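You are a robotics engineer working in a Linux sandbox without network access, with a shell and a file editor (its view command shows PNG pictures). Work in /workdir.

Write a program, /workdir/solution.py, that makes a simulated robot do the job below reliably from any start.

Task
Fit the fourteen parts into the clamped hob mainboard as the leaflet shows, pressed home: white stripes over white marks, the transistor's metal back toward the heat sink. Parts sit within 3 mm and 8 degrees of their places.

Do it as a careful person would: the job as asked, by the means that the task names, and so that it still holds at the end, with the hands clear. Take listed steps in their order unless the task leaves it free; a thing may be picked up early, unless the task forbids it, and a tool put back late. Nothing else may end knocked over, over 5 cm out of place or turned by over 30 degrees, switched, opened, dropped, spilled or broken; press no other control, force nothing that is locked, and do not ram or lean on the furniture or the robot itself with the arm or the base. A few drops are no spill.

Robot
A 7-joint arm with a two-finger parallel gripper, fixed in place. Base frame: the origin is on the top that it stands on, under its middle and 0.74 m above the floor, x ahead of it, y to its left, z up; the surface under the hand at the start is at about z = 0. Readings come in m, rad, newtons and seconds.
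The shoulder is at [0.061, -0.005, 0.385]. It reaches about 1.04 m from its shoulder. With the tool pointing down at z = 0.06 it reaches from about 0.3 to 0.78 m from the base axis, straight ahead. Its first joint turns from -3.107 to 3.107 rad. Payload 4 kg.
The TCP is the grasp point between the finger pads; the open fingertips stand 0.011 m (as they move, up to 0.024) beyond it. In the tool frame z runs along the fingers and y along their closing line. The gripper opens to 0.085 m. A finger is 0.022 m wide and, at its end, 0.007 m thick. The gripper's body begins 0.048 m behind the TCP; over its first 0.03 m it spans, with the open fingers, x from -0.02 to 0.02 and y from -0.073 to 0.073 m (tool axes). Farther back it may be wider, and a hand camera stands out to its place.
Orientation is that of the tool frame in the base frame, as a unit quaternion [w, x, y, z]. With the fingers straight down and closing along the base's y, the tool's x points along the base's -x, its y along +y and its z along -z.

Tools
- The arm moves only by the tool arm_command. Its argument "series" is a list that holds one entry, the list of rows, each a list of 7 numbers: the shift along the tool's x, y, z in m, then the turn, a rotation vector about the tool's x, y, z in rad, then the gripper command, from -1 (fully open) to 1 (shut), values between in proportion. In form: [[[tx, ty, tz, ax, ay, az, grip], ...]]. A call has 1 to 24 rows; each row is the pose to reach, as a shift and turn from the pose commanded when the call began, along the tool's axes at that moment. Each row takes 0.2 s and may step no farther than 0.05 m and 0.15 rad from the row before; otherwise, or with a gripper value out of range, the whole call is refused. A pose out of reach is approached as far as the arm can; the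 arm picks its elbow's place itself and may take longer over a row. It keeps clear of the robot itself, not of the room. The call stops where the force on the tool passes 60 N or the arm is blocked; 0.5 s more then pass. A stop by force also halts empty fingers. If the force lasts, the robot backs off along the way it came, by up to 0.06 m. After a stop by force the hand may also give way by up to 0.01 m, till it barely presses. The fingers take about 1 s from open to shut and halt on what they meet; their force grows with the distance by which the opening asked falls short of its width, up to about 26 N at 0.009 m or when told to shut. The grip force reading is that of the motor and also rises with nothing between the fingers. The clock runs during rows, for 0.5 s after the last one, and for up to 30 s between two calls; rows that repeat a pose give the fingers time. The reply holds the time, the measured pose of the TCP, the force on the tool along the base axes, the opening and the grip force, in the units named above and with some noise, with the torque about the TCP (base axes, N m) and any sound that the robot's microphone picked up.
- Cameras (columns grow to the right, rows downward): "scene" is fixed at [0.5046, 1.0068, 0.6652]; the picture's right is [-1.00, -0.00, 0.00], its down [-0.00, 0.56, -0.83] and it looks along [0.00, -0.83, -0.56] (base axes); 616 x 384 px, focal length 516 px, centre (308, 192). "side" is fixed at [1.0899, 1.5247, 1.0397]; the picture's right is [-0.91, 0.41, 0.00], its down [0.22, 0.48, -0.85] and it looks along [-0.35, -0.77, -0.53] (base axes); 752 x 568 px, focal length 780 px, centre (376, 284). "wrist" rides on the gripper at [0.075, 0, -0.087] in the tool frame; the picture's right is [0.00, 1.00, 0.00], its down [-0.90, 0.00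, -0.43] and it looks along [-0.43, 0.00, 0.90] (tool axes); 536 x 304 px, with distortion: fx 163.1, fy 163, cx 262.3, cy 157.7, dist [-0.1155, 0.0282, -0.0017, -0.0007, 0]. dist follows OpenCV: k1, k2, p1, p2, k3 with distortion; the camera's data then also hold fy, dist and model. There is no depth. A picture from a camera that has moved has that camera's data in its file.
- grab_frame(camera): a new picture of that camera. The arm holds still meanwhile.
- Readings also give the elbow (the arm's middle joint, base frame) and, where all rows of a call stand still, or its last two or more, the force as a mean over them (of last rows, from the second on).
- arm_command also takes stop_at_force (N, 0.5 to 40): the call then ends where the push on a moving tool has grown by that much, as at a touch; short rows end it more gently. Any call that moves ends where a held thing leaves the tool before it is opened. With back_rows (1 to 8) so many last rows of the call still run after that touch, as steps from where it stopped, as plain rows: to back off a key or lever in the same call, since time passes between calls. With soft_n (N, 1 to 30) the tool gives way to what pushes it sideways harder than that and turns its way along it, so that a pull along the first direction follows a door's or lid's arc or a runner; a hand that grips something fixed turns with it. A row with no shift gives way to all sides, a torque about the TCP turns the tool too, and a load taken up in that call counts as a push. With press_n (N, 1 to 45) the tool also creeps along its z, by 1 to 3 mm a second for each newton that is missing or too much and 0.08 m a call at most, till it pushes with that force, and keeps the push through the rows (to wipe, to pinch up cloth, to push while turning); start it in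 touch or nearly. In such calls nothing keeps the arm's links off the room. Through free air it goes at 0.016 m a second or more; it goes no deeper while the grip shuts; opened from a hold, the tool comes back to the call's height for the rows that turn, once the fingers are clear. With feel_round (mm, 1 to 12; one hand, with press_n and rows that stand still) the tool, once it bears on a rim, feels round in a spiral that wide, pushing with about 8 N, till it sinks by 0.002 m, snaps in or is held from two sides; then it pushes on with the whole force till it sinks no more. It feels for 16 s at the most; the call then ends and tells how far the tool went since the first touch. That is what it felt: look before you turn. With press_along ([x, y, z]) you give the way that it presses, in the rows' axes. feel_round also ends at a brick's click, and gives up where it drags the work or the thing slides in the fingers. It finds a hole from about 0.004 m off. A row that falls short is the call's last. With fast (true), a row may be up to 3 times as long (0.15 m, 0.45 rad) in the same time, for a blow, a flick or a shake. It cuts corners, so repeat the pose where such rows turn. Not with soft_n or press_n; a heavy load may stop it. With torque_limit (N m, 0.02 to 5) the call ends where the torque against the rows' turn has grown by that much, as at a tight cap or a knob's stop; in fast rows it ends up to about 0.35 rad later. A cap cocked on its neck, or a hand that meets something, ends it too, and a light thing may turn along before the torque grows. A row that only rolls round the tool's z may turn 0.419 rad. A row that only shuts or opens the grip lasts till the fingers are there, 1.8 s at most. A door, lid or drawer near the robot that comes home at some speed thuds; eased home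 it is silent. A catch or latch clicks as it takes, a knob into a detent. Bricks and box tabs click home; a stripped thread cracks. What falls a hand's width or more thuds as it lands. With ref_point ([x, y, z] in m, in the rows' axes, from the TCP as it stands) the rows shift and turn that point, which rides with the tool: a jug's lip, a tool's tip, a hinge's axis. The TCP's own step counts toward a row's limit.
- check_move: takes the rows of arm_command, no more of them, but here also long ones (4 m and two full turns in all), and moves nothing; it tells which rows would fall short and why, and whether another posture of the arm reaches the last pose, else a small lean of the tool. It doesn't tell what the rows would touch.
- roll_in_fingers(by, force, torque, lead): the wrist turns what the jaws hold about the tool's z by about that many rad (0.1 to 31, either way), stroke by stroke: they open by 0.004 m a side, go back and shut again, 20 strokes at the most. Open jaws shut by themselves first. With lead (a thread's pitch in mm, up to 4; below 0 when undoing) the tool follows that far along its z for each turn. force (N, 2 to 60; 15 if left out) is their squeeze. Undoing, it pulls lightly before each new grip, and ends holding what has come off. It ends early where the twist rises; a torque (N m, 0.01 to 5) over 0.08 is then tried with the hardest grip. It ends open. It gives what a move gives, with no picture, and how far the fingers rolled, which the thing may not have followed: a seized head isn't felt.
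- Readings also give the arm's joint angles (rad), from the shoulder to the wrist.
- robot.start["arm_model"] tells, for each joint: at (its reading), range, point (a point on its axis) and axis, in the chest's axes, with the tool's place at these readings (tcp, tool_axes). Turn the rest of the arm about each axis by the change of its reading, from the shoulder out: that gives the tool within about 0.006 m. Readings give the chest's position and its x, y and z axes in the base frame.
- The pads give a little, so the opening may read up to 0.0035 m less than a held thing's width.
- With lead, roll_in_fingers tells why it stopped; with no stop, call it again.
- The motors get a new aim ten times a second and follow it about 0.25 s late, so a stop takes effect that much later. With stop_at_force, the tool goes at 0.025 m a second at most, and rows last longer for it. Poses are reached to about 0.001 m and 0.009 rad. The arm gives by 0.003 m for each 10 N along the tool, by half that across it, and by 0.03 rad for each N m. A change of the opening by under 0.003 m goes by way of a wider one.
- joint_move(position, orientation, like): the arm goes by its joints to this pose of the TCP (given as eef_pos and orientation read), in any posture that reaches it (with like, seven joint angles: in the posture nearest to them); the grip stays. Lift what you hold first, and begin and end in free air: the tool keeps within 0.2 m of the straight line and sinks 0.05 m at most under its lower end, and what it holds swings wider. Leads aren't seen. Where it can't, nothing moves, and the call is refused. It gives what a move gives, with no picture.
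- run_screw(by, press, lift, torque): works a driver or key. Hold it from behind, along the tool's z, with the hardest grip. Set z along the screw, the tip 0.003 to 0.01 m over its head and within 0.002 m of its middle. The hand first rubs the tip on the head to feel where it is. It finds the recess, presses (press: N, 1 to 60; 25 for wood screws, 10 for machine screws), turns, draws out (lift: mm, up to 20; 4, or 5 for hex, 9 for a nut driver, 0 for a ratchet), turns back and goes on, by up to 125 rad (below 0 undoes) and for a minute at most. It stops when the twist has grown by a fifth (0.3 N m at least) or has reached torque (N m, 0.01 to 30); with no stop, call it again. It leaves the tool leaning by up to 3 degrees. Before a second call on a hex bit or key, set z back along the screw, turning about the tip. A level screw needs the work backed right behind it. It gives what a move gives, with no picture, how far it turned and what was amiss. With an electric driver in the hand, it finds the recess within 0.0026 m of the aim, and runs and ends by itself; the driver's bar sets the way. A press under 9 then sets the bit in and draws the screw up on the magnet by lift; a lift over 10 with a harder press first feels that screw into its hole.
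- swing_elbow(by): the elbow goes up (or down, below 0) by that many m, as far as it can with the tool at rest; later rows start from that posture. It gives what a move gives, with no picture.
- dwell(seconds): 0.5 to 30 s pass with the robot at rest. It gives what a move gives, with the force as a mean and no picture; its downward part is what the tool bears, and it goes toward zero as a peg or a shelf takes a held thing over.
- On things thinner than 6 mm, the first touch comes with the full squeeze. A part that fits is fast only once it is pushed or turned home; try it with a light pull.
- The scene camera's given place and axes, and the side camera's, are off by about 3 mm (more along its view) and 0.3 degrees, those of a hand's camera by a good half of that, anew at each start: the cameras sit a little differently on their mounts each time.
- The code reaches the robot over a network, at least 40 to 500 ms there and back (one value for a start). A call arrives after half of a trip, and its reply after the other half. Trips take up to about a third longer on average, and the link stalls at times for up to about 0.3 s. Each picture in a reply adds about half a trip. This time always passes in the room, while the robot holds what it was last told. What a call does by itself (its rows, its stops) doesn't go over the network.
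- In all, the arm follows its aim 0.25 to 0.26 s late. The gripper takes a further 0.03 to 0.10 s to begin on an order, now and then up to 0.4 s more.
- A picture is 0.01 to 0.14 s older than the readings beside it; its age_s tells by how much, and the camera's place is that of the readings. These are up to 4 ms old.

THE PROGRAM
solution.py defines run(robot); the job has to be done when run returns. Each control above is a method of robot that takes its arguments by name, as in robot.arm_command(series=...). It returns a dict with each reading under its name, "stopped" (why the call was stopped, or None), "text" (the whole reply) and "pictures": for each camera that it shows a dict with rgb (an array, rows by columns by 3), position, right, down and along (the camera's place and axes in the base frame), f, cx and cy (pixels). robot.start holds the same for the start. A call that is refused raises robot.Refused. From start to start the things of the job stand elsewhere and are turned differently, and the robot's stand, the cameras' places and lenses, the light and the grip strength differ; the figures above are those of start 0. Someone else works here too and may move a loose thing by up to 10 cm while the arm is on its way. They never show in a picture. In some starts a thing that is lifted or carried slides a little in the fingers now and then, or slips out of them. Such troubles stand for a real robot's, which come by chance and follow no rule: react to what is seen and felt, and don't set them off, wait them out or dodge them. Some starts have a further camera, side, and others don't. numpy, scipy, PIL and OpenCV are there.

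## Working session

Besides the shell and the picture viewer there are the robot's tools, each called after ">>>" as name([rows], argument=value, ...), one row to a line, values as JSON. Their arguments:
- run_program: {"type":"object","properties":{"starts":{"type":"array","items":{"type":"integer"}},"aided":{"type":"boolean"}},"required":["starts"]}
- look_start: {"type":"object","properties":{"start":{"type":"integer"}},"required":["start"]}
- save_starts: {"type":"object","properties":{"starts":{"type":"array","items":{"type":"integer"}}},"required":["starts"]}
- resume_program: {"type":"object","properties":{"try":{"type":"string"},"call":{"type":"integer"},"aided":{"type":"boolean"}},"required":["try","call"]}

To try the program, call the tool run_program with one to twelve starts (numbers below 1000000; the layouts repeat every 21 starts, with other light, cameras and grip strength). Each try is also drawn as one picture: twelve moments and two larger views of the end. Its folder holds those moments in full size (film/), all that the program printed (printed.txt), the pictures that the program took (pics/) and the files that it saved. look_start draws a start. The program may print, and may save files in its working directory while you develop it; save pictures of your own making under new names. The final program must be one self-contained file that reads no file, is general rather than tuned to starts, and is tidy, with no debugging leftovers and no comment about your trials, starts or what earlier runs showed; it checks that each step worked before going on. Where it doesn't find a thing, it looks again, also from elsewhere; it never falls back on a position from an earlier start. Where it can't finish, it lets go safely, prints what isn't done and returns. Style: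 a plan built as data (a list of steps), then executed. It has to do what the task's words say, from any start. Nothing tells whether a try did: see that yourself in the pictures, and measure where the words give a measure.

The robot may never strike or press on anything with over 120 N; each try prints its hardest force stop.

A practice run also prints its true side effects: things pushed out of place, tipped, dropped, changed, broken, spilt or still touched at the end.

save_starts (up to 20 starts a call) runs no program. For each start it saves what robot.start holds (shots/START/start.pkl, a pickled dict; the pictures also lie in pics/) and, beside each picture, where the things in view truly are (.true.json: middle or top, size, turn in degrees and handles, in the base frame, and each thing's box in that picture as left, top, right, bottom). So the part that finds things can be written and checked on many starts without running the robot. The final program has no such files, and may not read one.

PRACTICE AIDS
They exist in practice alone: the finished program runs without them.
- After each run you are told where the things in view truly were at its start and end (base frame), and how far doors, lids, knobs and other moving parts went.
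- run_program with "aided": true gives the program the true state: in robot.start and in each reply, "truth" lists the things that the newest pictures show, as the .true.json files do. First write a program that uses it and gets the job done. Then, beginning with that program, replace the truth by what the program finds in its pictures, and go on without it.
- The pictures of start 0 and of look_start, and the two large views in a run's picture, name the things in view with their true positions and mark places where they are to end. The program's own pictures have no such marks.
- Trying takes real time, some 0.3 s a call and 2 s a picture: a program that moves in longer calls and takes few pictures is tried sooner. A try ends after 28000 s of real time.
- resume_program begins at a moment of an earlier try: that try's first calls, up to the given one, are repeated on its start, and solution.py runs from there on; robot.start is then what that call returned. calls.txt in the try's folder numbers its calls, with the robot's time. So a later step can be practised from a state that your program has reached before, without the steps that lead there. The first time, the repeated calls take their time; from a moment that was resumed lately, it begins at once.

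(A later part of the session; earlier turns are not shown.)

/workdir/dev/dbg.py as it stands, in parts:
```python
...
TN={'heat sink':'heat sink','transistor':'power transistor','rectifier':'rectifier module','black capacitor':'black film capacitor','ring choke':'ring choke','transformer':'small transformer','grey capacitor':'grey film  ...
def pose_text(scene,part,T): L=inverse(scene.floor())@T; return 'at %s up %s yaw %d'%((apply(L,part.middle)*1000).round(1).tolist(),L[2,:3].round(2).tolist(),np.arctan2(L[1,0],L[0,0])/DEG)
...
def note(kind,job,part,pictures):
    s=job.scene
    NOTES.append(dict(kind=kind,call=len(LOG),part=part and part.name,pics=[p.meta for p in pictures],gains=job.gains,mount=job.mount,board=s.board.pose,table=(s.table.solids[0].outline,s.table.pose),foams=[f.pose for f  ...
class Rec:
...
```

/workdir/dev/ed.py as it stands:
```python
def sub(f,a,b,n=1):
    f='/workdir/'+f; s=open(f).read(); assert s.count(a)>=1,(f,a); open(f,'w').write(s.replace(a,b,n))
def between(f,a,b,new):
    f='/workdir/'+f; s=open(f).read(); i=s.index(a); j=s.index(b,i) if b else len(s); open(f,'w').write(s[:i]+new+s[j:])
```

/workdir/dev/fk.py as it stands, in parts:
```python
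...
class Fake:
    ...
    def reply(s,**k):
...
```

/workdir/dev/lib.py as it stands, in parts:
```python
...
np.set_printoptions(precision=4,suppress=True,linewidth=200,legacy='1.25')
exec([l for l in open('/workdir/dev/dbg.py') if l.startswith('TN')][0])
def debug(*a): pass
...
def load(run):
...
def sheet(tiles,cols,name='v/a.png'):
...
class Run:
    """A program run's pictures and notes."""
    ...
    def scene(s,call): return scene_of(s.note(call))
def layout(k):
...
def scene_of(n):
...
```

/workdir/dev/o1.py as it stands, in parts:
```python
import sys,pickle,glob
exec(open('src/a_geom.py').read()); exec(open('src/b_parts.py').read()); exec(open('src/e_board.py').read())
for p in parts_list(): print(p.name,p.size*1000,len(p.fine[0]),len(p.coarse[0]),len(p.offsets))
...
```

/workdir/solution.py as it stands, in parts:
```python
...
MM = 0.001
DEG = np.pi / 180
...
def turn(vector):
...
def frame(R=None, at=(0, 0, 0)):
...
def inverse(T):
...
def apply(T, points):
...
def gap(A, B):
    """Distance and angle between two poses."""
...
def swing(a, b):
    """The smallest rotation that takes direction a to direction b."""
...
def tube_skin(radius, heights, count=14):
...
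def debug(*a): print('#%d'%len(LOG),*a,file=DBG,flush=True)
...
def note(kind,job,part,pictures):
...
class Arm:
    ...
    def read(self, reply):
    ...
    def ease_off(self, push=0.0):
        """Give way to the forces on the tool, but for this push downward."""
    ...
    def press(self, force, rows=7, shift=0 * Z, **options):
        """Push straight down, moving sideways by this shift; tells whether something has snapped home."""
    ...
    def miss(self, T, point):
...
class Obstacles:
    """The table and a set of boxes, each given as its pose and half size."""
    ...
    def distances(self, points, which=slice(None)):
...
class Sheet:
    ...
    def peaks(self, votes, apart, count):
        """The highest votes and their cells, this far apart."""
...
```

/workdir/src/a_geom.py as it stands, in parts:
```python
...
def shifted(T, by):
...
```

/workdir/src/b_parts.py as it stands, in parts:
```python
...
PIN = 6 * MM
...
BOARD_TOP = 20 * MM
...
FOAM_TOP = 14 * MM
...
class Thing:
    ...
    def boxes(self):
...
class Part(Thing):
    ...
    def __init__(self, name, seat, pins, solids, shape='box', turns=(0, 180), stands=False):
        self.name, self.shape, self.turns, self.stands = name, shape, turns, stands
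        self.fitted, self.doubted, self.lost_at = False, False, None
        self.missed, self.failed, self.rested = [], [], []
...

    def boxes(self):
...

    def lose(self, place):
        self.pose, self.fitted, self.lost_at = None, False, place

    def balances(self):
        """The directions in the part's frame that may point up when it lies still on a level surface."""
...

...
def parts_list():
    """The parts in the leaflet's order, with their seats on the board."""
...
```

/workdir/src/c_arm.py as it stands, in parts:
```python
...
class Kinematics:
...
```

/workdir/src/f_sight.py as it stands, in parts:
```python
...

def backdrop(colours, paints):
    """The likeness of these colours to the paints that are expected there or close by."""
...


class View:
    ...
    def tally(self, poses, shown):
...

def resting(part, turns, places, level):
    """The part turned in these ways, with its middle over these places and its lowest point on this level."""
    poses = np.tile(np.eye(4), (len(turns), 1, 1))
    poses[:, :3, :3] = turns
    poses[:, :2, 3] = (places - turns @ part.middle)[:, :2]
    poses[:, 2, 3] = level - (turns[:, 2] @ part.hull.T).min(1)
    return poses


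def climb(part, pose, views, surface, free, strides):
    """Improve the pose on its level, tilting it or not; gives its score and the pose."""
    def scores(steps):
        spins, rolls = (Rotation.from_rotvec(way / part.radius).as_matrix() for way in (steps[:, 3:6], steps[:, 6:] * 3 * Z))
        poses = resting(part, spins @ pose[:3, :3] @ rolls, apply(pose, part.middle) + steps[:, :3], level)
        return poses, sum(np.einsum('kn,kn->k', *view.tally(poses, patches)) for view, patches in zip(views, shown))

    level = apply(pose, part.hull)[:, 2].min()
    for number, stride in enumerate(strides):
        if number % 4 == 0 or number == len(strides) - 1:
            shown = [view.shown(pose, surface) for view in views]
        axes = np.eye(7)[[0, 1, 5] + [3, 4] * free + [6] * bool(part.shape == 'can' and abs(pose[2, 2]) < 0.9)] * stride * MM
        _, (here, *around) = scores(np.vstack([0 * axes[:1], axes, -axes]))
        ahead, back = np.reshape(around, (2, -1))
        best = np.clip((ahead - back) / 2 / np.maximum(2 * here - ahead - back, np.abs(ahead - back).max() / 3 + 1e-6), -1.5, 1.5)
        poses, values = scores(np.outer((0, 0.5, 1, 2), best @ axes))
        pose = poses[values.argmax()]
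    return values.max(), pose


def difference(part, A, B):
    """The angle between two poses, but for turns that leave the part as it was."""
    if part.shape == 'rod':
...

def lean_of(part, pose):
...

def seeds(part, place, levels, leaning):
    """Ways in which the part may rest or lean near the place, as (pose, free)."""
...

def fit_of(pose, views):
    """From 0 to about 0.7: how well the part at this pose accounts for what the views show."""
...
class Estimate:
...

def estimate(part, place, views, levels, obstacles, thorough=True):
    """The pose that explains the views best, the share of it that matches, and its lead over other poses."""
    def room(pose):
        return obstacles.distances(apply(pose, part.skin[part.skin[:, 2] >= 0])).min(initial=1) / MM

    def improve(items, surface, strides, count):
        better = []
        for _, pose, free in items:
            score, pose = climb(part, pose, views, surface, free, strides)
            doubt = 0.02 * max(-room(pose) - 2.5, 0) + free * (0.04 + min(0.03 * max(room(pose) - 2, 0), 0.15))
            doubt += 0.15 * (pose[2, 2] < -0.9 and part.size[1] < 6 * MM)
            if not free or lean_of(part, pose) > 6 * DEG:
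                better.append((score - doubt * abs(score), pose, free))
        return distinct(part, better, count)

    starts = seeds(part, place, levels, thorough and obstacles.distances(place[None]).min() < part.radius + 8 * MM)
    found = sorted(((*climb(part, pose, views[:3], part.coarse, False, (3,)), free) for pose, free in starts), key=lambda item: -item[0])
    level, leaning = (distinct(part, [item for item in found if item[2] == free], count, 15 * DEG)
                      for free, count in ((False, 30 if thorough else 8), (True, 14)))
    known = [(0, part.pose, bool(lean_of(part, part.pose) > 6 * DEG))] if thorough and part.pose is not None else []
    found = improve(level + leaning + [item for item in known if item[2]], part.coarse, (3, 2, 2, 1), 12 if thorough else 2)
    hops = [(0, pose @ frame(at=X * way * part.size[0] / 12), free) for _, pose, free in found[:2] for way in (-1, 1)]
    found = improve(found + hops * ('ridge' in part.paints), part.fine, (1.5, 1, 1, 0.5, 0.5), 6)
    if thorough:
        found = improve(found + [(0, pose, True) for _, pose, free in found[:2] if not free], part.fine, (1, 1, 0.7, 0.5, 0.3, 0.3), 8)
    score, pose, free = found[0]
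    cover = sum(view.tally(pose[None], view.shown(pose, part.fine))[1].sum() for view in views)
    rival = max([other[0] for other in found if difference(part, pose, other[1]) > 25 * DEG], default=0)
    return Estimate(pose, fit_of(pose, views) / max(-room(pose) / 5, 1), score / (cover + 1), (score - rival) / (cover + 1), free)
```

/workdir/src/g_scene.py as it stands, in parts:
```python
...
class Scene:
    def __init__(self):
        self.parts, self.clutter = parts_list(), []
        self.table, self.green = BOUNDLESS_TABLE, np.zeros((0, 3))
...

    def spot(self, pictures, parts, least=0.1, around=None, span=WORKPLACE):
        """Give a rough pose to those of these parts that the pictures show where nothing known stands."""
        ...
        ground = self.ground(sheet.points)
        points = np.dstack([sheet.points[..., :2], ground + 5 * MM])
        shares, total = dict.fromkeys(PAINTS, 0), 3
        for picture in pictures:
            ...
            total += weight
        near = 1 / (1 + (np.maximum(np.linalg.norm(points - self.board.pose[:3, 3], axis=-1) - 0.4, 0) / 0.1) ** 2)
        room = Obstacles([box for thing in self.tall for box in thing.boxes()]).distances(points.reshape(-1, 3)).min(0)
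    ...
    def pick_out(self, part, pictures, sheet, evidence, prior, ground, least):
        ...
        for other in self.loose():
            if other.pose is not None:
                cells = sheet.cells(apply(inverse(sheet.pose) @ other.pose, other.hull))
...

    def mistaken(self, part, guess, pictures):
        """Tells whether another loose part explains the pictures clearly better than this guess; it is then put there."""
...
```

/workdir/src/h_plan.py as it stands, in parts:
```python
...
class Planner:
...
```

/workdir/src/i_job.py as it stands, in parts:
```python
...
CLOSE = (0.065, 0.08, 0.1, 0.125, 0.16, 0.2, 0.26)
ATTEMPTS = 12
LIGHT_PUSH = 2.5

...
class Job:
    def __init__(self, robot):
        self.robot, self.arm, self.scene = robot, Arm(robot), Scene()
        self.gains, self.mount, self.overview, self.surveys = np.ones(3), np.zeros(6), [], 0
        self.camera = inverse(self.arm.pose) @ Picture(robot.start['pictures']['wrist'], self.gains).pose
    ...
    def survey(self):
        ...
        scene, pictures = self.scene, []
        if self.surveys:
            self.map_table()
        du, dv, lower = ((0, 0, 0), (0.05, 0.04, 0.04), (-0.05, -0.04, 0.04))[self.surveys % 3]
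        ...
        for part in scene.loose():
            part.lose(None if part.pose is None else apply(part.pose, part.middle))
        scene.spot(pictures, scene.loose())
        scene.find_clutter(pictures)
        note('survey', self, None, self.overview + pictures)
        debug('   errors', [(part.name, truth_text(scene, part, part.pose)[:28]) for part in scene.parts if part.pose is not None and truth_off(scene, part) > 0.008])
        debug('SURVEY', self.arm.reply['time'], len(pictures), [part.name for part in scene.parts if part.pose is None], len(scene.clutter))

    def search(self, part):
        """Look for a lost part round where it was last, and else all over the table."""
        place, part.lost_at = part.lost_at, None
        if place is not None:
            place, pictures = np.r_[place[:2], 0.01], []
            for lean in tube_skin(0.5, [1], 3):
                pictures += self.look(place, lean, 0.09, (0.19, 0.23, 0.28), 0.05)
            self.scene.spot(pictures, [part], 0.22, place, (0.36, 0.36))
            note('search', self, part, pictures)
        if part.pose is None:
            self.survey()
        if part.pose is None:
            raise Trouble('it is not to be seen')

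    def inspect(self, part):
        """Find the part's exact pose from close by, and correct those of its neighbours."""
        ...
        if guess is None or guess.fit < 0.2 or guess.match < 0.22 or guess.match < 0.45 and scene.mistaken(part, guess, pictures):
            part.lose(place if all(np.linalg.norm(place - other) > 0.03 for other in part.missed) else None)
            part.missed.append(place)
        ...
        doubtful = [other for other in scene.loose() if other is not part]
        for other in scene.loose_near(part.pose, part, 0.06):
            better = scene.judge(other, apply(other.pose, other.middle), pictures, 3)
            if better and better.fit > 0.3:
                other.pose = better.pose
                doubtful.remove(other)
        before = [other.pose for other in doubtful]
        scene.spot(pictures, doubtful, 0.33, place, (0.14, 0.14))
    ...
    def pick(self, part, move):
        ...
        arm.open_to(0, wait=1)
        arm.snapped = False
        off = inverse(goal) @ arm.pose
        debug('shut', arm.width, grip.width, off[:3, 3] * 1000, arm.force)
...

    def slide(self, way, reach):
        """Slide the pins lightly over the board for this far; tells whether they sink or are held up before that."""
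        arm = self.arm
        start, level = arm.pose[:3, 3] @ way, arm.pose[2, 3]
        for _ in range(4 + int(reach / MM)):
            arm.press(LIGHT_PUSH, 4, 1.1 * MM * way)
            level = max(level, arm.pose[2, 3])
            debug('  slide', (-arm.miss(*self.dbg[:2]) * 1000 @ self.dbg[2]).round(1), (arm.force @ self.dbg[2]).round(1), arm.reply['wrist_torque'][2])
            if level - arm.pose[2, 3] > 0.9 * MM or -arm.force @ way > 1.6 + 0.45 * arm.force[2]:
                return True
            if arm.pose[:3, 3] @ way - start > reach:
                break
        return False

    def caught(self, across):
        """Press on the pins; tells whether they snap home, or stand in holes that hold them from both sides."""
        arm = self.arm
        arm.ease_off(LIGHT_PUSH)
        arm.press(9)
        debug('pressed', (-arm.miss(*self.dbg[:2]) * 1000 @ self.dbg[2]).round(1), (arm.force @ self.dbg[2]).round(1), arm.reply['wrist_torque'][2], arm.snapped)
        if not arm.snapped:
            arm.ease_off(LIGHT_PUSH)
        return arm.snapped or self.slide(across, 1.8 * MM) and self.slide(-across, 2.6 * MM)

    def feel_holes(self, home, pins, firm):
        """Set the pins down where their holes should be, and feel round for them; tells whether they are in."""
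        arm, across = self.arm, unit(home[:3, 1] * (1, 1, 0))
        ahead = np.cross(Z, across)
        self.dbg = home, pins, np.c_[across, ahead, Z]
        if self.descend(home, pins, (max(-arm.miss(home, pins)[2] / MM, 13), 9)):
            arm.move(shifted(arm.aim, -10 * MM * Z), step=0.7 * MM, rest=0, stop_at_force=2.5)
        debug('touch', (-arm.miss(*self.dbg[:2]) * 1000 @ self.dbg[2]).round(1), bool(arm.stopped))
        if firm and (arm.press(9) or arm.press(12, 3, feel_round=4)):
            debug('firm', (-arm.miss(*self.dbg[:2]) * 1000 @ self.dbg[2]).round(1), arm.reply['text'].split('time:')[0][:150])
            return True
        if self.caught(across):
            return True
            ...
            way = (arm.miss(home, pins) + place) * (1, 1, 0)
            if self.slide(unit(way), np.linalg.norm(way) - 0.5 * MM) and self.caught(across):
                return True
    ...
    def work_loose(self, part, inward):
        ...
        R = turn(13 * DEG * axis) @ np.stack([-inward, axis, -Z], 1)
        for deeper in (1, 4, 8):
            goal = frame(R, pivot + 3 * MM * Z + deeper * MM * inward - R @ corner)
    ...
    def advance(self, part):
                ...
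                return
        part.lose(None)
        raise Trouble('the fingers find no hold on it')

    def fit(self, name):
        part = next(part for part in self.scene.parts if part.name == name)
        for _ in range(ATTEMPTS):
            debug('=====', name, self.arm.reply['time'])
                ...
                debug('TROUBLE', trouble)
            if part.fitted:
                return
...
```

```bash
cd /workdir && awk '{n=substr($1,2)+0; if(n>=600&&n<=760)print}' runs/014_start6/debug.txt | grep -v travel | cut -c1-260 | grep -v "descend\|slide" | head -70; cat /tmp/np.py
```

```text
#601 inhand yellow capacitor [ 0.3  2.1 -3.1] dyaw 0 tilt 2 toolz [ 0.   0.6 -0.8] match None
#604 touch [ 0.5 -1.2  8.9] True
#605 firm [ 0.3 -1.2  3.2] 
#608 ===== fuse 2453.4
#618 inspect fuse 3 (0.0, 0.0, 0.0, False, 'at [319.2, -147.8, 3.2] up [0.0, 0.0, 1.0] yaw -170', 'ERR [-27.7, 233.9, 0.1] dyaw 44 tilt 0/0')
#618 TROUBLE it is not where it seemed to be
#618 ===== fuse 2481.2
#630 spot fuse [(0.14, 0.18, 0.11, 0.24, [0.365, -0.024])]
#639 inspect fuse 3 (0.0, 0.0, 0.0, False, 'at [354.2, -27.2, 3.2] up [0.0, 0.0, 1.0] yaw -59', 'ERR [-62.8, 113.4, 0.1] dyaw 156 tilt 0/0')
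#639 TROUBLE it is not where it seemed to be
#639 ===== fuse 2552.1
#646 spot fuse [(0.45, 0.78, 0.65, 0.6, [0.291, 0.087])]
#652 DETOUR 3 0.15 [-1.2   1.1   0.7   2.23  0.33 -0.5   1.9 ] [-2.02  1.06 -0.    1.58 -0.45  1.01 -0.38]
#658 inspect fuse 3 (0.61, 0.75, 1.268, False, 'at [290.9, 86.5, 3.1] up [0.0, 0.0, 1.0] yaw -36', 'ERR [0.2, -0.4, 0.1] dyaw 179 tilt 0/0')
#658 spot blue can []
#658 spot purple can []
#658 spot buzzer []
#658 move fuse clip_in 12.5 4.1 0.0063 0.004 [[0.0, -1.0, 0.0], [0.0, 0.0, -1.0]] at [-82.0, -42.0, 33.3] up [0.0, 0.0, 1.0] yaw 0
#660 hover 0.738707 0.0142 0.0143
#665 shut 0.0062 0.0063 [-0.0831 -0.6606 -0.5181] [ 0.05 -0.18 -0.04]
#667 STOP stopped in row 22: the held thing left the tool; the commanded pose is now the measured one [-0.9, -0.5, -0.9]
#667 SHORT [-0.64  0.8   0.3   2.09 -0.72  0.34 -1.59] time: 2643.0
#669 TROUBLE it slipped out of the fingers
#669 ===== fuse 2645.6
#677 spot fuse [(0.19, 0.29, 0.16, 0.27, [-0.188, -0.075]), (0.16, 0.32, 0.18, 0.3, [-0.198, -0.075])]
#685 inspect fuse 3 (0.0, 0.0, 0.0, False, 'at [-198.0, -71.0, 3.2] up [0.0, 0.0, 1.0] yaw 179', 'ERR [115.4, 30.3, -29.8] dyaw -11 tilt 0/11')
#685 TROUBLE it is not where it seemed to be
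#685 ===== fuse 2685.7
#692 spot fuse [(0.15, 0.33, 0.22, 0.35, [-0.227, -0.073])]
#703 inspect fuse 3 (0.0, 0.28, 0.26, False, 'at [-227.2, -72.2, 3.2] up [0.0, 0.0, 1.0] yaw 179', 'ERR [144.6, 31.4, -29.8] dyaw -11 tilt 0/11')
#703 TROUBLE it is not where it seemed to be
#703 ===== fuse 2743.2
#711 map 0.26 [-0.001   0.2565  0.    ] 2
#711 NOWAY 0
#711 NO TRAVEL [-0.0694 -0.1819  0.    ] [0. 0. 1.] None
#717 map 0.25 [-0.001   0.2565  0.    ] 2
#723 DETOUR 2 0.07 [-0.95  1.1  -0.4   1.32  0.67  0.58 -0.51] [-1.09  0.69  0.    1.83 -0.    0.61  0.31]
#728 DETOUR 1 0.14 [-1.08  0.7   0.01  1.83 -0.01  0.62  0.31] [-1.75  0.63  0.    1.99 -0.    0.52  0.97]
#746 map 0.22 [0.     0.2595 0.    ] 2
#746 spot blue can [(0.38, 0.81, 0.52, 0.6, [0.446, -0.026]), (0.38, 0.81, 0.53, 0.61, [0.446, -0.026])]
#746 spot purple can [(0.42, 0.69, 0.5, 0.51, [-0.196, -0.173]), (0.36, 0.69, 0.5, 0.5, [-0.196, -0.173])]
#746 spot black capacitor [(0.44, 0.37, 0.28, 0.42, [0.283, 0.177]), (0.42, 0.37, 0.28, 0.42, [0.283, 0.177])]
#746 spot buzzer [(0.26, 0.34, 0.21, 0.34, [0.206, 0.102]), (0.13, 0.62, 0.1, 0.34, [0.536, -0.054]), (0.23, 0.33, 0.21, 0.33, [0.206, 0.102])]
#746 spot fuse [(0.26, 0.26, 0.1, 0.19, [-0.081, 0.044]), (0.22, 0.24, 0.1, 0.18, [-0.07, 0.045])]
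#746    errors [('fuse', 'ERR [-1.4, -84.4, 22.2] dyaw')]
#746 SURVEY 2853.4 10 [] 17
#746 NOWAY 5
#746 NO TRAVEL [ 0.3116 -0.3764  0.0552] [0.  0.  1.8] None
#753 inspect fuse 2 (0.0, 0.36, 0.095, True, 'at [-70.2, 35.6, 23.8] up [-0.14, -0.29, -0.95] yaw -174', 'ERR [-12.5, -76.1, -9.2] dyaw -5 tilt 161/11')
#753 TROUBLE it is not where it seemed to be
#753 ===== fuse 2907.4
exec(open('/workdir/dev/lib.py').read())
R=Run(sys.argv[1]); a,b=int(sys.argv[2]),int(sys.argv[3])
cs=[c for c in R.files if a<=c<=b]; print(cs)
sheet([np.clip(255*(R.picture(c).rgb/200).clip(0)**0.75,0,255).astype(np.uint8) for c in cs[:6]],2)
```

```bash
cd /workdir && cp -r src old/src7 && cat > /tmp/e1.py <<'EOF'
exec(open('/workdir/dev/ed.py').read())
J='src/i_job.py'; S='src/g_scene.py'; F='src/f_sight.py'; B='src/b_parts.py'
sub(J,'for deeper in (1, 4, 8):','for deeper in (1, 4, 8, 10):')
# parts
sub(B,"self.fitted, self.doubted, self.lost_at = False, False, None","self.confirmed, self.handled, self.fitted, self.doubted, self.lost_at = False, False, False, False, None")
between(B,"    def lose(self, place):","    def balances",'''    def lose(self, place=None):
        """Forget the pose, but keep the place where the part was last known to be."""
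        if self.lost_at is None and self.pose is not None:
            self.lost_at = apply(self.pose, self.middle)
        self.pose, self.lost_at = None, self.lost_at if place is None else place

''')
# sight
between(F,"def resting(","def difference(",'''def resting(part, turns, places, level):
    """The part turned in these ways, with its middle at these places, or over them with its lowest point on a level."""
    poses = np.tile(np.eye(4), (len(turns), 1, 1))
    poses[:, :3, :3], poses[:, :3, 3] = turns, places - turns @ part.middle
    if level is not None:
        poses[:, 2, 3] = level - (turns[:, 2] @ part.hull.T).min(1)
    return poses


def climb(part, pose, views, surface, free, strides):
    """Improve the pose as far as it is free; gives its score and the pose."""
    def scores(steps):
        spins, rolls = (Rotation.from_rotvec(way / part.radius).as_matrix() for way in (steps[:, 3:6], steps[:, 6:] * 3 * Z))
        poses = resting(part, spins @ pose[:3, :3] @ rolls, apply(pose, part.middle) + steps[:, :3], level)
        return poses, sum(np.einsum('kn,kn->k', *view.tally(poses, patches)) for view, patches in zip(views, shown))

    level = None if free == PERCHED else apply(pose, part.hull)[:, 2].min()
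    for number, stride in enumerate(strides):
        if number % 4 == 0 or number == len(strides) - 1:
            shown = [view.shown(pose, surface) for view in views]
        ways = [0, 1, 5] + ([], [3, 4], [2, 3, 4])[free] + [6] * bool(part.shape == 'can' and abs(pose[2, 2]) < 0.9)
        axes = np.eye(7)[ways] * stride * MM
        _, (here, *around) = scores(np.vstack([0 * axes[:1], axes, -axes]))
        ahead, back = np.reshape(around, (2, -1))
        best = np.clip((ahead - back) / 2 / np.maximum(2 * here - ahead - back, np.abs(ahead - back).max() / 3 + 1e-6), -1.5, 1.5)
        poses, values = scores(np.outer((0, 0.5, 1, 2), best @ axes))
        pose = poses[values.argmax()]
    return values.max(), pose


''')
sub(F,"def backdrop(colours, paints):","FLAT, LEANING, PERCHED = range(3)  # a part lies on a level, touches one, or rests on other things\n\n\ndef backdrop(colours, paints):")
between(F,"def seeds(","def fit_of(",'''def seeds(part, place, levels, frees):
    """Ways in which the part may rest near the place, as (pose, free)."""
    found = []
    for level, up in itertools.product([*levels] + [None] * (PERCHED in frees), part.rests):
        span = 180 if part.shape == 'rod' or abs(up[2]) > 0.99 and 180 in part.turns else 360
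        turns = np.array([turn(yaw * DEG * Z) @ swing(up, Z) for yaw in range(0, span, 30)])
        found += [(pose, PERCHED if level is None else FLAT) for pose in resting(part, turns, place, level)]
        if up[2] > 0.99 and level and len(part.pins):
            found += [(pose, FLAT) for pose in resting(part, turns, place, level - PIN)]
    turns = Rotation.random(150, random_state=0).as_matrix()
    return found + [(pose, free) for free in frees for pose in resting(part, turns, place, min(levels) if free == LEANING else None)]


''')
between(F,"def estimate(",None,'''def estimate(part, place, views, levels, obstacles, thorough=True):
    """The pose that explains the views best, the share of it that matches, and its lead over other poses."""
    def room(pose):
        return obstacles.distances(apply(pose, part.skin[part.skin[:, 2] >= 0])).min(initial=1) / MM

    def improve(items, surface, strides, count):
        better = []
        for _, pose, free in items:
            score, pose = climb(part, pose, views, surface, free, strides)
            doubt = 0.02 * max(-room(pose) - 2.5, 0) + free * (0.04 + min(0.03 * max(room(pose) - 2, 0), 0.15))
            doubt += 0.15 * (pose[2, 2] < -0.9 and part.size[1] < 6 * MM)
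            if (True, lean_of(part, pose) > 6 * DEG, apply(pose, part.hull)[:, 2].min() > min(levels))[free]:
                better.append((score - doubt * abs(score), pose, free))
        return distinct(part, better, count)

    crowded = obstacles.distances(place[None]).min() < part.radius + 8 * MM
    frees = [LEANING] * bool(crowded and thorough) + [PERCHED] * bool(crowded and part.handled)
    starts = [(*climb(part, pose, views[:3], part.coarse, FLAT, (3,)), free) for pose, free in seeds(part, place, levels, frees)]
    found = [item for free, count in enumerate((30, 14, 14) if thorough else (8, 0, 6))
             for item in distinct(part, [item for item in starts if item[2] == free], count, 15 * DEG)]
    found += [(0, part.pose, free) for free in frees if thorough and part.pose is not None]
    found = improve(found, part.coarse, (3, 2, 2, 1), 12 + 6 * (PERCHED in frees) if thorough else 2)
    hops = [(0, pose @ frame(at=X * way * part.size[0] / 12), free) for _, pose, free in found[:2] for way in (-1, 1)]
    found = improve(found + hops * ('ridge' in part.paints), part.fine, (1.5, 1, 1, 0.5, 0.5), 6)
    if thorough:
        freed = [(0, pose, other) for _, pose, free in found[:2] for other in {LEANING, *frees} if other > free]
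        found = improve(found + freed, part.fine, (1, 1, 0.7, 0.5, 0.3, 0.3), 8)
    if not found:
        return None
    score, pose, free = found[0]
    cover = sum(view.tally(pose[None], view.shown(pose, part.fine))[1].sum() for view in views)
    rival = max([other[0] for other in found if difference(part, pose, other[1]) > 25 * DEG], default=0)
    return Estimate(pose, fit_of(pose, views) / max(-room(pose) / 5, 1), score / (cover + 1), (score - rival) / (cover + 1), free != FLAT)
''')
# scene
sub(S,"self.parts, self.clutter = parts_list(), []","self.parts, self.clutter, self.foreign = parts_list(), [], []")
sub(S,"def spot(self, pictures, parts, least=0.1, around=None, span=WORKPLACE):","def spot(self, pictures, parts, least=0.1, around=None, span=WORKPLACE, rises=(5,)):")
sub(S,"        points = np.dstack([sheet.points[..., :2], ground + 5 * MM])\n        shares","        points = np.vstack([np.dstack([sheet.points[..., :2], ground + rise * MM]) for rise in rises])\n        shares")
between(S,"        near = 1 / (1 + (np.maximum","    def mistaken(",'''        layers = points.reshape(-1, *ground.shape, 3)
        near = 1 / (1 + (np.maximum(np.linalg.norm(layers[0] - self.board.pose[:3, 3], axis=-1) - 0.4, 0) / 0.1) ** 2)
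        room = Obstacles([box for thing in self.tall for box in thing.boxes()]).distances(layers[0].reshape(-1, 3)).min(0)
        near *= np.clip(room.reshape(ground.shape) / (12 * MM), 0, 1)
        in_foam = cv2.erode(np.uint8(np.abs(ground - FOAM_TOP) < MM), np.ones((11, 11)))
        for part in sorted(parts, key=lambda part: SEARCH_ORDER.index(part.name)):
            prior = near * (1 + 1.5 * in_foam * (part.name in COME_IN_FOAM and not part.handled))
            for place in part.missed:
                prior = prior * np.where(np.linalg.norm((layers[0] - place)[..., :2], axis=-1) < part.radius + 5 * MM, 0.4, 1)
            evidence = sum(shares[paint] for paint in part.telling) / total
            self.pick_out(part, pictures, sheet, layers, evidence.reshape(-1, *ground.shape), prior, least)

    def pick_out(self, part, pictures, sheet, layers, evidence, prior, least):
        """Put the part on that patch of its colour which it fits best; the evidence is given at layers of points."""
        inner, outer = np.prod(np.sort(part.size)[1:]) ** 0.5 / 4 / sheet.cell, 1.3 * part.radius / sheet.cell
        votes = prior * [cv2.GaussianBlur(layer, (0, 0), inner) - cv2.GaussianBlur(layer, (0, 0), outer) for layer in evidence]
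        heights, votes = votes.argmax(0), votes.max(0)
        for other in self.loose():
            if other.pose is not None and not part.handled:
                cells = sheet.cells(apply(inverse(sheet.pose) @ other.pose, other.hull))
                cv2.fillConvexPoly(votes, cv2.convexHull(np.int32(cells.round())), 0)
        cells = [cell for vote, cell in sheet.peaks(votes, part.radius + 5 * MM, 7) if vote > max(least / 2, 0.3 * votes.max())]
        if part.lost_at is not None:
            cells.append(np.unravel_index(np.linalg.norm(sheet.points - part.lost_at, axis=-1).argmin(), votes.shape)[::-1])
        found = []
        for x, y in cells:
            place = layers[heights[y, x], y, x]
            place = np.r_[place[:2], max(place[2], layers[0, y, x, 2] - 5 * MM + part.size.min() / 2)]
            foreign = Obstacles(self.foreign).distances(place[None]).min(initial=1) < 3 * MM
            guess = None if foreign and part.confirmed or not votes[y, x] else self.judge(part, place, pictures, thorough=False)
            if guess and guess.fit > least and guess.match > 2 * least - 0.3:
                found.append((prior[y, x] * guess.merit * (0.4 if foreign else 1), guess, votes[y, x]))
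        debug('spot', part.name, [(round(float(v), 2), round(g.match, 2), round(float(r), 2), round(g.fit, 2), apply(inverse(self.floor()), g.pose[:3, 3]).round(3).tolist()) for r, g, v in found])
        if found:
            part.pose = max(found, key=lambda item: item[0])[1].pose

    def confirm(self, part):
        """The part has been made out from close by, so whatever stands there is not foreign to the job."""
        part.confirmed, part.lost_at = True, None
        self.foreign = [box for box in self.foreign if np.linalg.norm((box[0] - part.pose)[:2, 3]) > part.radius + 0.015]

''')
# job
sub(J,"ATTEMPTS = 12\n","ATTEMPTS = 14\nSURVEYS = 7\n")
sub(J,"self.gains, self.mount, self.overview, self.surveys = np.ones(3), np.zeros(6), [], 0","self.gains, self.mount, self.overview, self.surveys, self.searches = np.ones(3), np.zeros(6), [], 0, 0")
sub(J,"        if self.surveys:\n            self.map_table()","        if self.surveys == SURVEYS:\n            return\n        if self.surveys:\n            self.map_table()")
sub(J,"            part.lose(None if part.pose is None else apply(part.pose, part.middle))\n","            part.lose()\n")
sub(J,"        scene.find_clutter(pictures)\n","        scene.find_clutter(pictures)\n        if self.surveys == 1:\n            scene.foreign = scene.clutter\n")
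between(J,"    def search(self, part):","    def inspect(",'''    def search(self, part):
        """Look for a lost part round where it was last, each time from other sides, or else all over the table."""
        if part.lost_at is None:
            self.survey()
        else:
            place, pictures = np.r_[part.lost_at[:2], BOARD_TOP], []
            self.searches += 1
            for lean in (Z, *tube_skin(0.5, [1], 3) @ turn(self.searches * Z)):
                pictures += self.look(place, lean, 0.09, (0.18, 0.22, 0.27), 0.05)
            self.scene.spot(pictures, [part], 0.22, place, (0.4, 0.4), (5, 14, 23, 32) if part.handled else (5,))
            note('search', self, part, pictures)
        if part.pose is None:
            raise Trouble('it is not to be seen')

''')
between(J,"            part.lose(place if all(","        for other in scene.loose_near(part.pose, part, 0.06)",'''            part.lose(place if part.lost_at is None else None)
            part.missed.append(place)
            raise Trouble('it is not where it seemed to be')
        scene.confirm(part)
        doubtful = [other for other in scene.loose() if other is not part and (other.pose is None or gap(other.pose, part.pose)[0] < 0.13)]
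''')
sub(J,"                other.pose = better.pose\n                doubtful.remove(other)\n","                other.pose, doubtful = better.pose, [rest for rest in doubtful if rest is not other]\n")
sub(J,"        arm.snapped = False\n","        arm.snapped, part.handled = False, True\n")
between(J,"    def slide(self, way, reach):","    def feel_holes(",'''    def slide(self, way, reach):
        """Slide the pins lightly over the board for this far; tells 'sank' or 'held' if that befalls them first."""
        arm = self.arm
        start, level = arm.pose[:3, 3] @ way, arm.pose[2, 3]
        for _ in range(4 + int(reach / MM)):
            arm.press(LIGHT_PUSH, 4, 1.1 * MM * way)
            level = max(level, arm.pose[2, 3])
            debug('  slide', (-arm.miss(*self.dbg[:2]) * 1000 @ self.dbg[2]).round(1), (arm.force @ self.dbg[2]).round(1), arm.reply['wrist_torque'][2])
            if arm.snapped or level - arm.pose[2, 3] > 0.9 * MM:
                return 'sank'
            if arm.pose[:3, 3] @ way - start > reach:
                break
            if -arm.force @ way > 1.6 + 0.45 * arm.force[2]:
                return 'held'
        return None

    def caught(self, across, rim):
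        """Press on the pins; tells whether they snap home, or stand under this height and are held from both sides."""
        arm = self.arm
        for _ in range(3):
            arm.ease_off(LIGHT_PUSH)
            if arm.snapped or arm.press(9):
                return True
            debug('pressed', (-arm.miss(*self.dbg[:2]) * 1000 @ self.dbg[2]).round(1), (arm.force @ self.dbg[2]).round(1), arm.reply['wrist_torque'][2], arm.snapped)
            low = arm.pose[2, 3] < rim
            arm.ease_off(LIGHT_PUSH)
            felt = self.slide(across, 1.8 * MM)
            if felt == 'held':
                felt = self.slide(-across, 1.9 * MM)
            if felt != 'sank':
                return felt == 'held' and low
        return False

''')
sub(J,"        if firm and (arm.press(9)","        rim = arm.pose[2, 3] + max(arm.miss(home, pins)[2] + 7.3 * MM, -MM)\n        if firm and (arm.press(9)")
sub(J,"if self.caught(across):","if self.caught(across, rim):")
sub(J,"and self.caught(across):","and self.caught(across, rim):")
sub(J,"        part.lose(None)\n        raise Trouble('the fingers find no hold on it')","        raise Trouble('the fingers find no hold on it')")
between(J,"        for _ in range(ATTEMPTS):","            if part.fitted:",'''        troubles = 0
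        for _ in range(ATTEMPTS):
            debug('=====', name, self.arm.reply['time'])
            try:
                self.advance(part)
            except Trouble as trouble:
                print(f'{name}: {trouble}; trying again')
                debug('TROUBLE', trouble)
                troubles += 1
                if troubles % 4 == 0:
                    self.survey()
''')
EOF
python3 /tmp/e1.py && ./build.sh && python3 -c "import ast;ast.parse(open('solution.py').read())"; pip list 2>/dev/null | head -40; cat dev/insp.py
```

```text
# insp.py PART RUNPREFIX.. : re-run the recorded inspections of a part
exec(open('/workdir/dev/lib.py').read())
from multiprocessing import Pool
def one(a):
    name,i=a; R=Run(name); n=R.N[i]; S=scene_of(n); p=[p for p in S.parts if p.name==n['part']][0]; pics=[R.picture(m[0]) for m in n['pics']]
    if p.pose is None or not pics: return name,n['call'],None
    g=S.judge(p,apply(p.pose,p.middle),pics,5); t=n['truth'].get(TN[p.name])
    if g is None: return name,n['call'],None
    return name,n['call'],len(pics),round(g.fit,2),round(g.match,2),round(g.lead,3),pose_text(S,p,g.pose),t and (((apply(g.pose,p.centre)-t['centre'])*1000).round(1).tolist(),round((np.arctan2(g.pose[1,0],g.pose[0,0])/DEG-t['yaw']+90)%360-90)),'MISTAKEN' if g.match<0.45 and S.mistaken(p,g,pics) else ''
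J=[(r,i) for a in sys.argv[2:] for d in sorted(glob.glob(f'/workdir/runs/{a}*')) for r in [d.split('/')[-1]] for i,n in enumerate(pickle.load(open(d+'/log.pkl','rb'))[1]) if n['kind']=='inspect' and n['part'].startswith(sys.argv[1])]
with Pool(2) as pool:
    for o in pool.imap(one,J): print(*o,flush=True)
```

```bash
cd /workdir && cat > /tmp/e2.py <<'EOF'
exec(open('/workdir/dev/ed.py').read())
J='src/i_job.py'; S='src/g_scene.py'; F='src/f_sight.py'; B='src/b_parts.py'
sub(S,"if other.pose is not None and not part.handled:","if other.pose is not None:")
sub(F,"[:, 2].min() > min(levels))[free]","[:, 2].min() > min(levels) - 2 * MM)[free]")
EOF
python3 /tmp/e2.py; cat > dev/srch.py <<'EOF'
# srch.py RUNPREFIX.. : re-run the recorded searches
exec(open('/workdir/dev/lib.py').read())
from multiprocessing import Pool
def one(a):
    global debug
    name,i=a; R=Run(name); n=R.N[i]; S=scene_of(n); p=[p for p in S.parts if p.name==n['part']][0]; pics=[R.picture(m[0]) for m in n['pics']]
    if not pics: return name,n['call'],None
    log=[]; debug=lambda *a: log.append(a)
    p.pose=None; p.handled=n.get('handled',True); t=n['truth'].get(TN[p.name])
    place=n.get('around')
    if place is None:
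        A=[np.eye(3)-np.outer(P.pose[:3,2],P.pose[:3,2]) for P in pics]; place=np.r_[np.mean([P.pose[:2,3] for P in pics],0),0.02]
    p.lost_at=place; t0=time.time()
    S.spot(pics,[p],0.22,place,(0.4,0.4),(5,14,23,32) if p.handled else (5,))
    err=t and p.pose is not None and ((apply(p.pose,p.centre)-t['centre'])*1000).round(0).tolist()
    return name,n['call'],p.name,len(pics),'%.0fs'%(time.time()-t0),'true',t and (apply(inverse(S.floor()),t['centre'])*1000).round().tolist(),t and t['tilt'],'err',err,log[-1][2] if os.environ.get('V') or not err or np.linalg.norm(err)>8 else ''
J=[(r,i) for a in sys.argv[1:] for d in sorted(glob.glob(f'/workdir/runs/{a}*')) if os.path.exists(d+'/log.pkl') for r in [d.split('/')[-1]] for i,n in enumerate(pickle.load(open(d+'/log.pkl','rb'))[1]) if n['kind']=='search']
with Pool(2) as pool:
    for o in pool.imap(one,J): print(*o,flush=True)
EOF
timeout 550 python3 dev/srch.py 014 013 2>&1 | cut -c1-330
```

```text
014_start12 282 transformer 3 6s true [-204.0, 110.0, 14.0] 0 err [1.0, 0.0, -1.0] 
014_start12 532 fuse 3 13s true [152.0, 127.0, 3.0] 76 err [1.0, 0.0, 0.0] 
014_start12 713 purple can 3 6s true [66.0, 90.0, 6.0] 90 err [0.0, -0.0, 0.0] 
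014_start14 177 black capacitor 3 4s true [321.0, 195.0, 9.0] 90 err [1.0, -5.0, -0.0] 
014_start14 204 black capacitor 3 4s true [288.0, 165.0, 9.0] 90 err [-3.0, -4.0, -0.0] 
014_start14 306 ring choke 3 6s true [-269.0, -161.0, 8.0] 90 err [0.0, -1.0, 0.0] 
014_start14 644 buzzer 3 13s true [176.0, 56.0, 10.0] 0 err [1.0, 0.0, 0.0] 
014_start14 735 buzzer 3 18s true [176.0, 56.0, 10.0] 0 err [-4.0, -3.0, -2.0] 
014_start2 373 relay 3 7s true [280.0, 102.0, 19.0] 15 err [0.0, 2.0, -8.0] [(0.61, 0.68, 0.29, 0.29, [0.28, 0.1, 0.006]), (0.57, 0.68, 0.29, 0.29, [0.28, 0.1, 0.006])]
014_start6 630 fuse 3 9s true [291.0, 86.0, 3.0] 0 err [-77.0, 117.0, 0.0] [(0.21, 0.31, 0.16, 0.26, [0.36, -0.004, 0.0]), (0.15, 0.28, 0.17, 0.29, [0.368, -0.031, 0.0]), (0.14, 0.2, 0.13, 0.27, [0.378, -0.069, 0.011])]
014_start6 646 fuse 3 7s true [291.0, 86.0, 3.0] 0 err [-0.0, -1.0, 0.0] 
014_start6 677 fuse 3 10s true [-83.0, -41.0, 33.0] 11 err [-0.0, -0.0, 0.0] 
014_start6 692 fuse 3 11s true [-83.0, -41.0, 33.0] 11 err [0.0, -0.0, 1.0] 
014_start6 761 fuse 3 9s true [-83.0, -41.0, 33.0] 11 err [1.0, -0.0, 1.0] 
014_start6 820 fuse 3 6s true [-83.0, -41.0, 33.0] 11 err False []
014_start6 865 fuse 3 8s true [-83.0, -41.0, 33.0] 11 err [-460.0, 107.0, -30.0] [(0.15, 0.51, 0.33, 0.41, [0.377, -0.147, 0.0]), (0.13, 0.49, 0.31, 0.39, [0.361, -0.152, 0.0])]
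013_start12 135 transistor 3 8s true [-203.0, 39.0, 17.0] 90 err [1.0, 0.0, -0.0] 
013_start12 181 transistor 3 14s true [-155.0, -128.0, 3.0] 90 err [1.0, 0.0, -0.0] 
013_start12 245 transistor 3 8s true [-155.0, -128.0, 3.0] 90 err [-297.0, -267.0, 10.0] [(0.63, 0.38, 0.29, 0.43, [0.142, 0.139, 0.006]), (0.51, 0.36, 0.27, 0.4, [0.142, 0.138, 0.021])]
013_start12 266 transistor 3 12s true [-155.0, -128.0, 3.0] 90 err [0.0, 0.0, -0.0] 
013_start2 616 relay 3 14s true [171.0, -72.0, 20.0] 0 err False []
```

```bash
cd /workdir && cat > /tmp/reg.py <<'EOF'
exec(open('/workdir/dev/lib.py').read())
from multiprocessing import Pool
def one(a):
    name,i=a; R=Run(name); n=R.N[i]; S=scene_of(n); p=[p for p in S.parts if p.name==n['part']][0]; pics=[R.picture(m[0]) for m in n['pics']]
    if p.pose is None or not pics: return None
    out=[name,n['call'],p.name]; t=n['truth'].get(TN[p.name])
    if S.obstacles([p]).distances(apply(p.pose,p.middle)[None]).min()>p.radius+0.008: return None
    for h in (False,True):
        p.handled=h; t0=time.time(); g=S.judge(p,apply(p.pose,p.middle),pics,5)
        out+=['|','%.0fs'%(time.time()-t0)]+([None] if g is None else [round(g.fit,2),round(g.match,2),round(g.lead,3),int(g.leaning),t and (((apply(g.pose,p.centre)-t['centre'])*1000).round(1).tolist(),round((np.arctan2(g.pose[1,0],g.pose[0,0])/DEG-t['yaw']+90)%180-90),round(np.arccos(np.clip(g.pose[2,2],-1,1))/DEG)-t['tilt'])])
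    return out
J=[(r,i) for a in sys.argv[1:] for d in sorted(glob.glob(f'/workdir/runs/{a}*')) for r in [d.split('/')[-1]] for i,n in enumerate(pickle.load(open(d+'/log.pkl','rb'))[1]) if n['kind']=='inspect']
with Pool(2) as pool:
    for o in pool.imap(one,J):
        if o: print(*o,flush=True)
EOF
timeout 570 python3 /tmp/reg.py 014_start0 014_start8 014_start12 2>&1 | cut -c5-200
```

```text
start0 85 transistor | 4s 0.47 0.59 0.143 0 ([0.0, 0.5, -0.5], -2, 0) | 5s 0.47 0.59 0.143 0 ([0.0, 0.5, -0.5], -2, 0)
start0 110 transistor | 4s 0.54 0.7 0.065 1 ([-0.9, 0.5, -0.1], -1, -2) | 5s 0.54 0.7 0.065 1 ([-0.9, 0.5, -0.1], -1, -2)
start0 141 rectifier | 3s 0.56 0.59 0.047 0 ([-0.9, -1.0, 0.0], 0, 0) | 4s 0.56 0.59 0.047 0 ([-0.9, -1.0, 0.0], 0, 0)
start0 170 black capacitor | 3s 0.46 0.61 0.031 0 ([-1.1, 0.8, -0.5], 0, 0) | 4s 0.46 0.61 0.031 0 ([-1.1, 0.8, -0.5], 0, 0)
start0 319 control card | 3s 0.54 0.63 0.194 0 ([-0.8, -0.8, 0.0], 0, 0) | 5s 0.54 0.63 0.194 0 ([-0.8, -0.8, 0.0], 0, 0)
start8 93 transistor | 4s 0.59 0.51 0.119 0 ([0.1, -0.3, -0.5], -1, 0) | 6s 0.59 0.51 0.119 0 ([0.1, -0.3, -0.5], -1, 0)
start8 123 rectifier | 3s 0.64 0.64 0.076 0 ([-1.5, -0.2, 0.0], 0, 0) | 4s 0.64 0.64 0.076 0 ([-1.5, -0.2, 0.0], 0, 0)
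start8 363 control card | 5s 0.55 0.66 0.215 0 ([-1.4, 0.4, 0.0], 0, 0) | 7s 0.55 0.66 0.215 0 ([-1.4, 0.4, 0.0], 0, 0)
start8 615 purple can | 5s 0.51 0.69 0.067 0 ([-0.6, -0.4, 0.2], -1, 0) | 7s 0.51 0.69 0.067 0 ([-0.6, -0.4, 0.2], -1, 0)
start8 690 blue can | 4s 0.49 0.78 0.059 0 ([-1.1, -0.6, 0.5], 0, 0) | 7s 0.49 0.78 0.059 0 ([-1.1, -0.6, 0.5], 0, 0)
start8 765 blue can | 5s 0.47 0.63 0.071 0 ([-0.4, 0.2, 0.5], 0, 0) | 8s 0.47 0.63 0.071 0 ([-0.4, 0.2, 0.5], 0, 0)
start12 88 transistor | 5s 0.48 0.53 0.088 0 ([0.3, -0.4, -0.5], -3, 0) | 5s 0.48 0.53 0.053 0 ([0.3, -0.4, -0.5], -3, 0)
start12 116 rectifier | 3s 0.55 0.56 0.061 0 ([-0.2, 0.2, 0.0], 1, 0) | 5s 0.55 0.56 0.061 0 ([-0.2, 0.2, 0.0], 1, 0)
start12 325 grey capacitor | 4s 0.68 0.83 0.02 0 ([0.8, 0.4, -0.5], 0, 0) | 5s 0.68 0.83 0.02 0 ([0.8, 0.4, -0.5], 0, 0)
start12 385 control card | 4s 0.54 0.57 0.169 0 ([0.3, -0.3, 0.0], 0, 0) | 5s 0.54 0.57 0.169 0 ([0.3, -0.3, 0.0], 0, 0)
start12 453 yellow capacitor | 3s 0.57 0.81 0.023 0 ([0.3, -0.3, -0.5], -1, 0) | 5s 0.57 0.81 0.023 0 ([0.3, -0.3, -0.5], -1, 0)
start12 539 fuse | 1s 0.52 0.74 0.741 0 ([0.6, 0.4, 0.1], 0, -76) | 2s 0.55 0.75 0.746 1 ([0.5, 0.2, 1.1], -1, -33)
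start12 573 buzzer | 3s 0.56 0.68 0.071 0 ([0.1, -0.8, -0.0], -2, 0) | 4s 0.56 0.68 0.038 0 ([0.1, -0.8, -0.0], -2, 0)
start12 693 purple can | 3s 0.45 0.68 0.124 0 ([-0.3, -0.4, 0.0], 0, 0) | 5s 0.46 0.7 0.144 1 ([0.0, -0.3, 1.1], 0, 2)
start12 722 purple can | 3s 0.48 0.71 0.246 0 ([0.9, -0.4, 0.0], 60, 0) | 5s 0.48 0.71 0.246 0 ([0.9, -0.4, 0.0], 60, 0)
start12 797 blue can | 4s 0.56 0.76 0.119 0 ([0.7, 0.9, 0.5], -1, 0) | 6s 0.56 0.76 0.119 0 ([0.7, 0.9, 0.5], -1, 0)
start12 816 blue can | 3s 0.57 0.75 0.116 0 ([0.9, 0.6, 0.5], -1, 0) | 5s 0.57 0.75 0.116 0 ([0.9, 0.6, 0.5], -1, 0)
```

```bash
cd /workdir && cat > /tmp/e3.py <<'EOF'
exec(open('/workdir/dev/ed.py').read())
J='src/i_job.py'; S='src/g_scene.py'; F='src/f_sight.py'; B='src/b_parts.py'
between(F,"            if (True, lean_of(part, pose)","                better.append",'''            over = apply(pose, part.hull)[:, 2].min() - levels
            unlike_flat = lean_of(part, pose) > 6 * DEG or np.abs(over).min() > 2.5 * MM
            if free == FLAT or unlike_flat and over.max() > -2 * MM:
''')
sub('dev/dbg.py',"NOTES.append(dict(kind=kind,","NOTES.append(dict(kind=kind,handled=bool(part and part.handled),around=part and part.lost_at,")
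EOF
python3 /tmp/e3.py; grep -n "LEANING" src/f_sight.py; cat > /tmp/mock_drop.py <<'EOF'
# how often is there a grip for a part lying flat on the board among the earlier ones
exec(open('/workdir/dev/lib.py').read())
from multiprocessing import Pool
def one(k):
    rng=np.random.default_rng(k); S,n=layout(k%18); kin=Kinematics(pickle.load(open(f'/workdir/shots/{n}/start.pkl','rb')))
    idx=1+k%13
    for i,p in enumerate(S.parts):
        if i<idx: p.pose,p.fitted=S.seats(p)[0],True
    p=S.parts[idx]
    for _ in range(3000):
        up=p.rests[rng.integers(len(p.rests))] if rng.random()<0.2 else turn(rng.random()*6.3*Z)@Y if p.shape=='can' else Y*rng.choice([1,-1])
        up=Y if up[2]>0.9 and not p.stands else up
        at=apply(S.floor(),p.seat+rng.uniform(-1,1,3)*(0.06,0.06,0)); lv=S.ground(at[None])[0]
        T=resting(p,(turn(rng.random()*6.3*Z)@swing(up,Z))[None],at,lv)[0]
        if abs(lv-0.02)<0.002 and S.obstacles([p]).distances(apply(shifted(T,0.002*Z),p.skin)).min()>0.0005: break
    else: return k,'none'
    p.pose=T; t=time.time(); P=Planner(S,kin,p); f=P.fittings(T,P.obstacles); m=P.staging()
    return p.name[:6],pose_text(S,p,T),'fit' if f else '-',m and (round(m.play*1000),round(m.grip.hold,1)),'%.0fs'%(time.time()-t)
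with Pool(2) as pool:
    for o in pool.imap(one,range(int(sys.argv[1]))): print(*o,flush=True)
EOF
timeout 570 python3 /tmp/mock_drop.py 104 > /tmp/md.txt; grep -c fit /tmp/md.txt; grep -c "(4," /tmp/md.txt; wc -l /tmp/md.txt; grep -v "(4," /tmp/md.txt
```

```text
5:FLAT, LEANING, PERCHED = range(3)  # a part lies on a level, touches one, or rests on other things
157:    return found + [(pose, free) for free in frees for pose in resting(part, turns, place, min(levels) if free == LEANING else None)]
197:    frees = [LEANING] * bool(crowded and thorough) + [PERCHED] * bool(crowded and part.handled)
206:        freed = [(0, pose, other) for _, pose, free in found[:2] for other in {LEANING, *frees} if other > free]
41
100
104 /tmp/md.txt
fuse at [-29.8, 11.6, 23.2] up [0.0, -1.0, 0.0] yaw -179 - (1, -0.2) 10s
fuse at [-80.3, -18.7, 23.2] up [0.0, 1.0, 0.0] yaw 131 - None 16s
fuse at [-61.5, -16.9, 23.1] up [0.0, -1.0, 0.0] yaw -179 - None 11s
fuse at [-60.8, -21.7, 23.1] up [0.0, 1.0, 0.0] yaw 9 - None 16s
```

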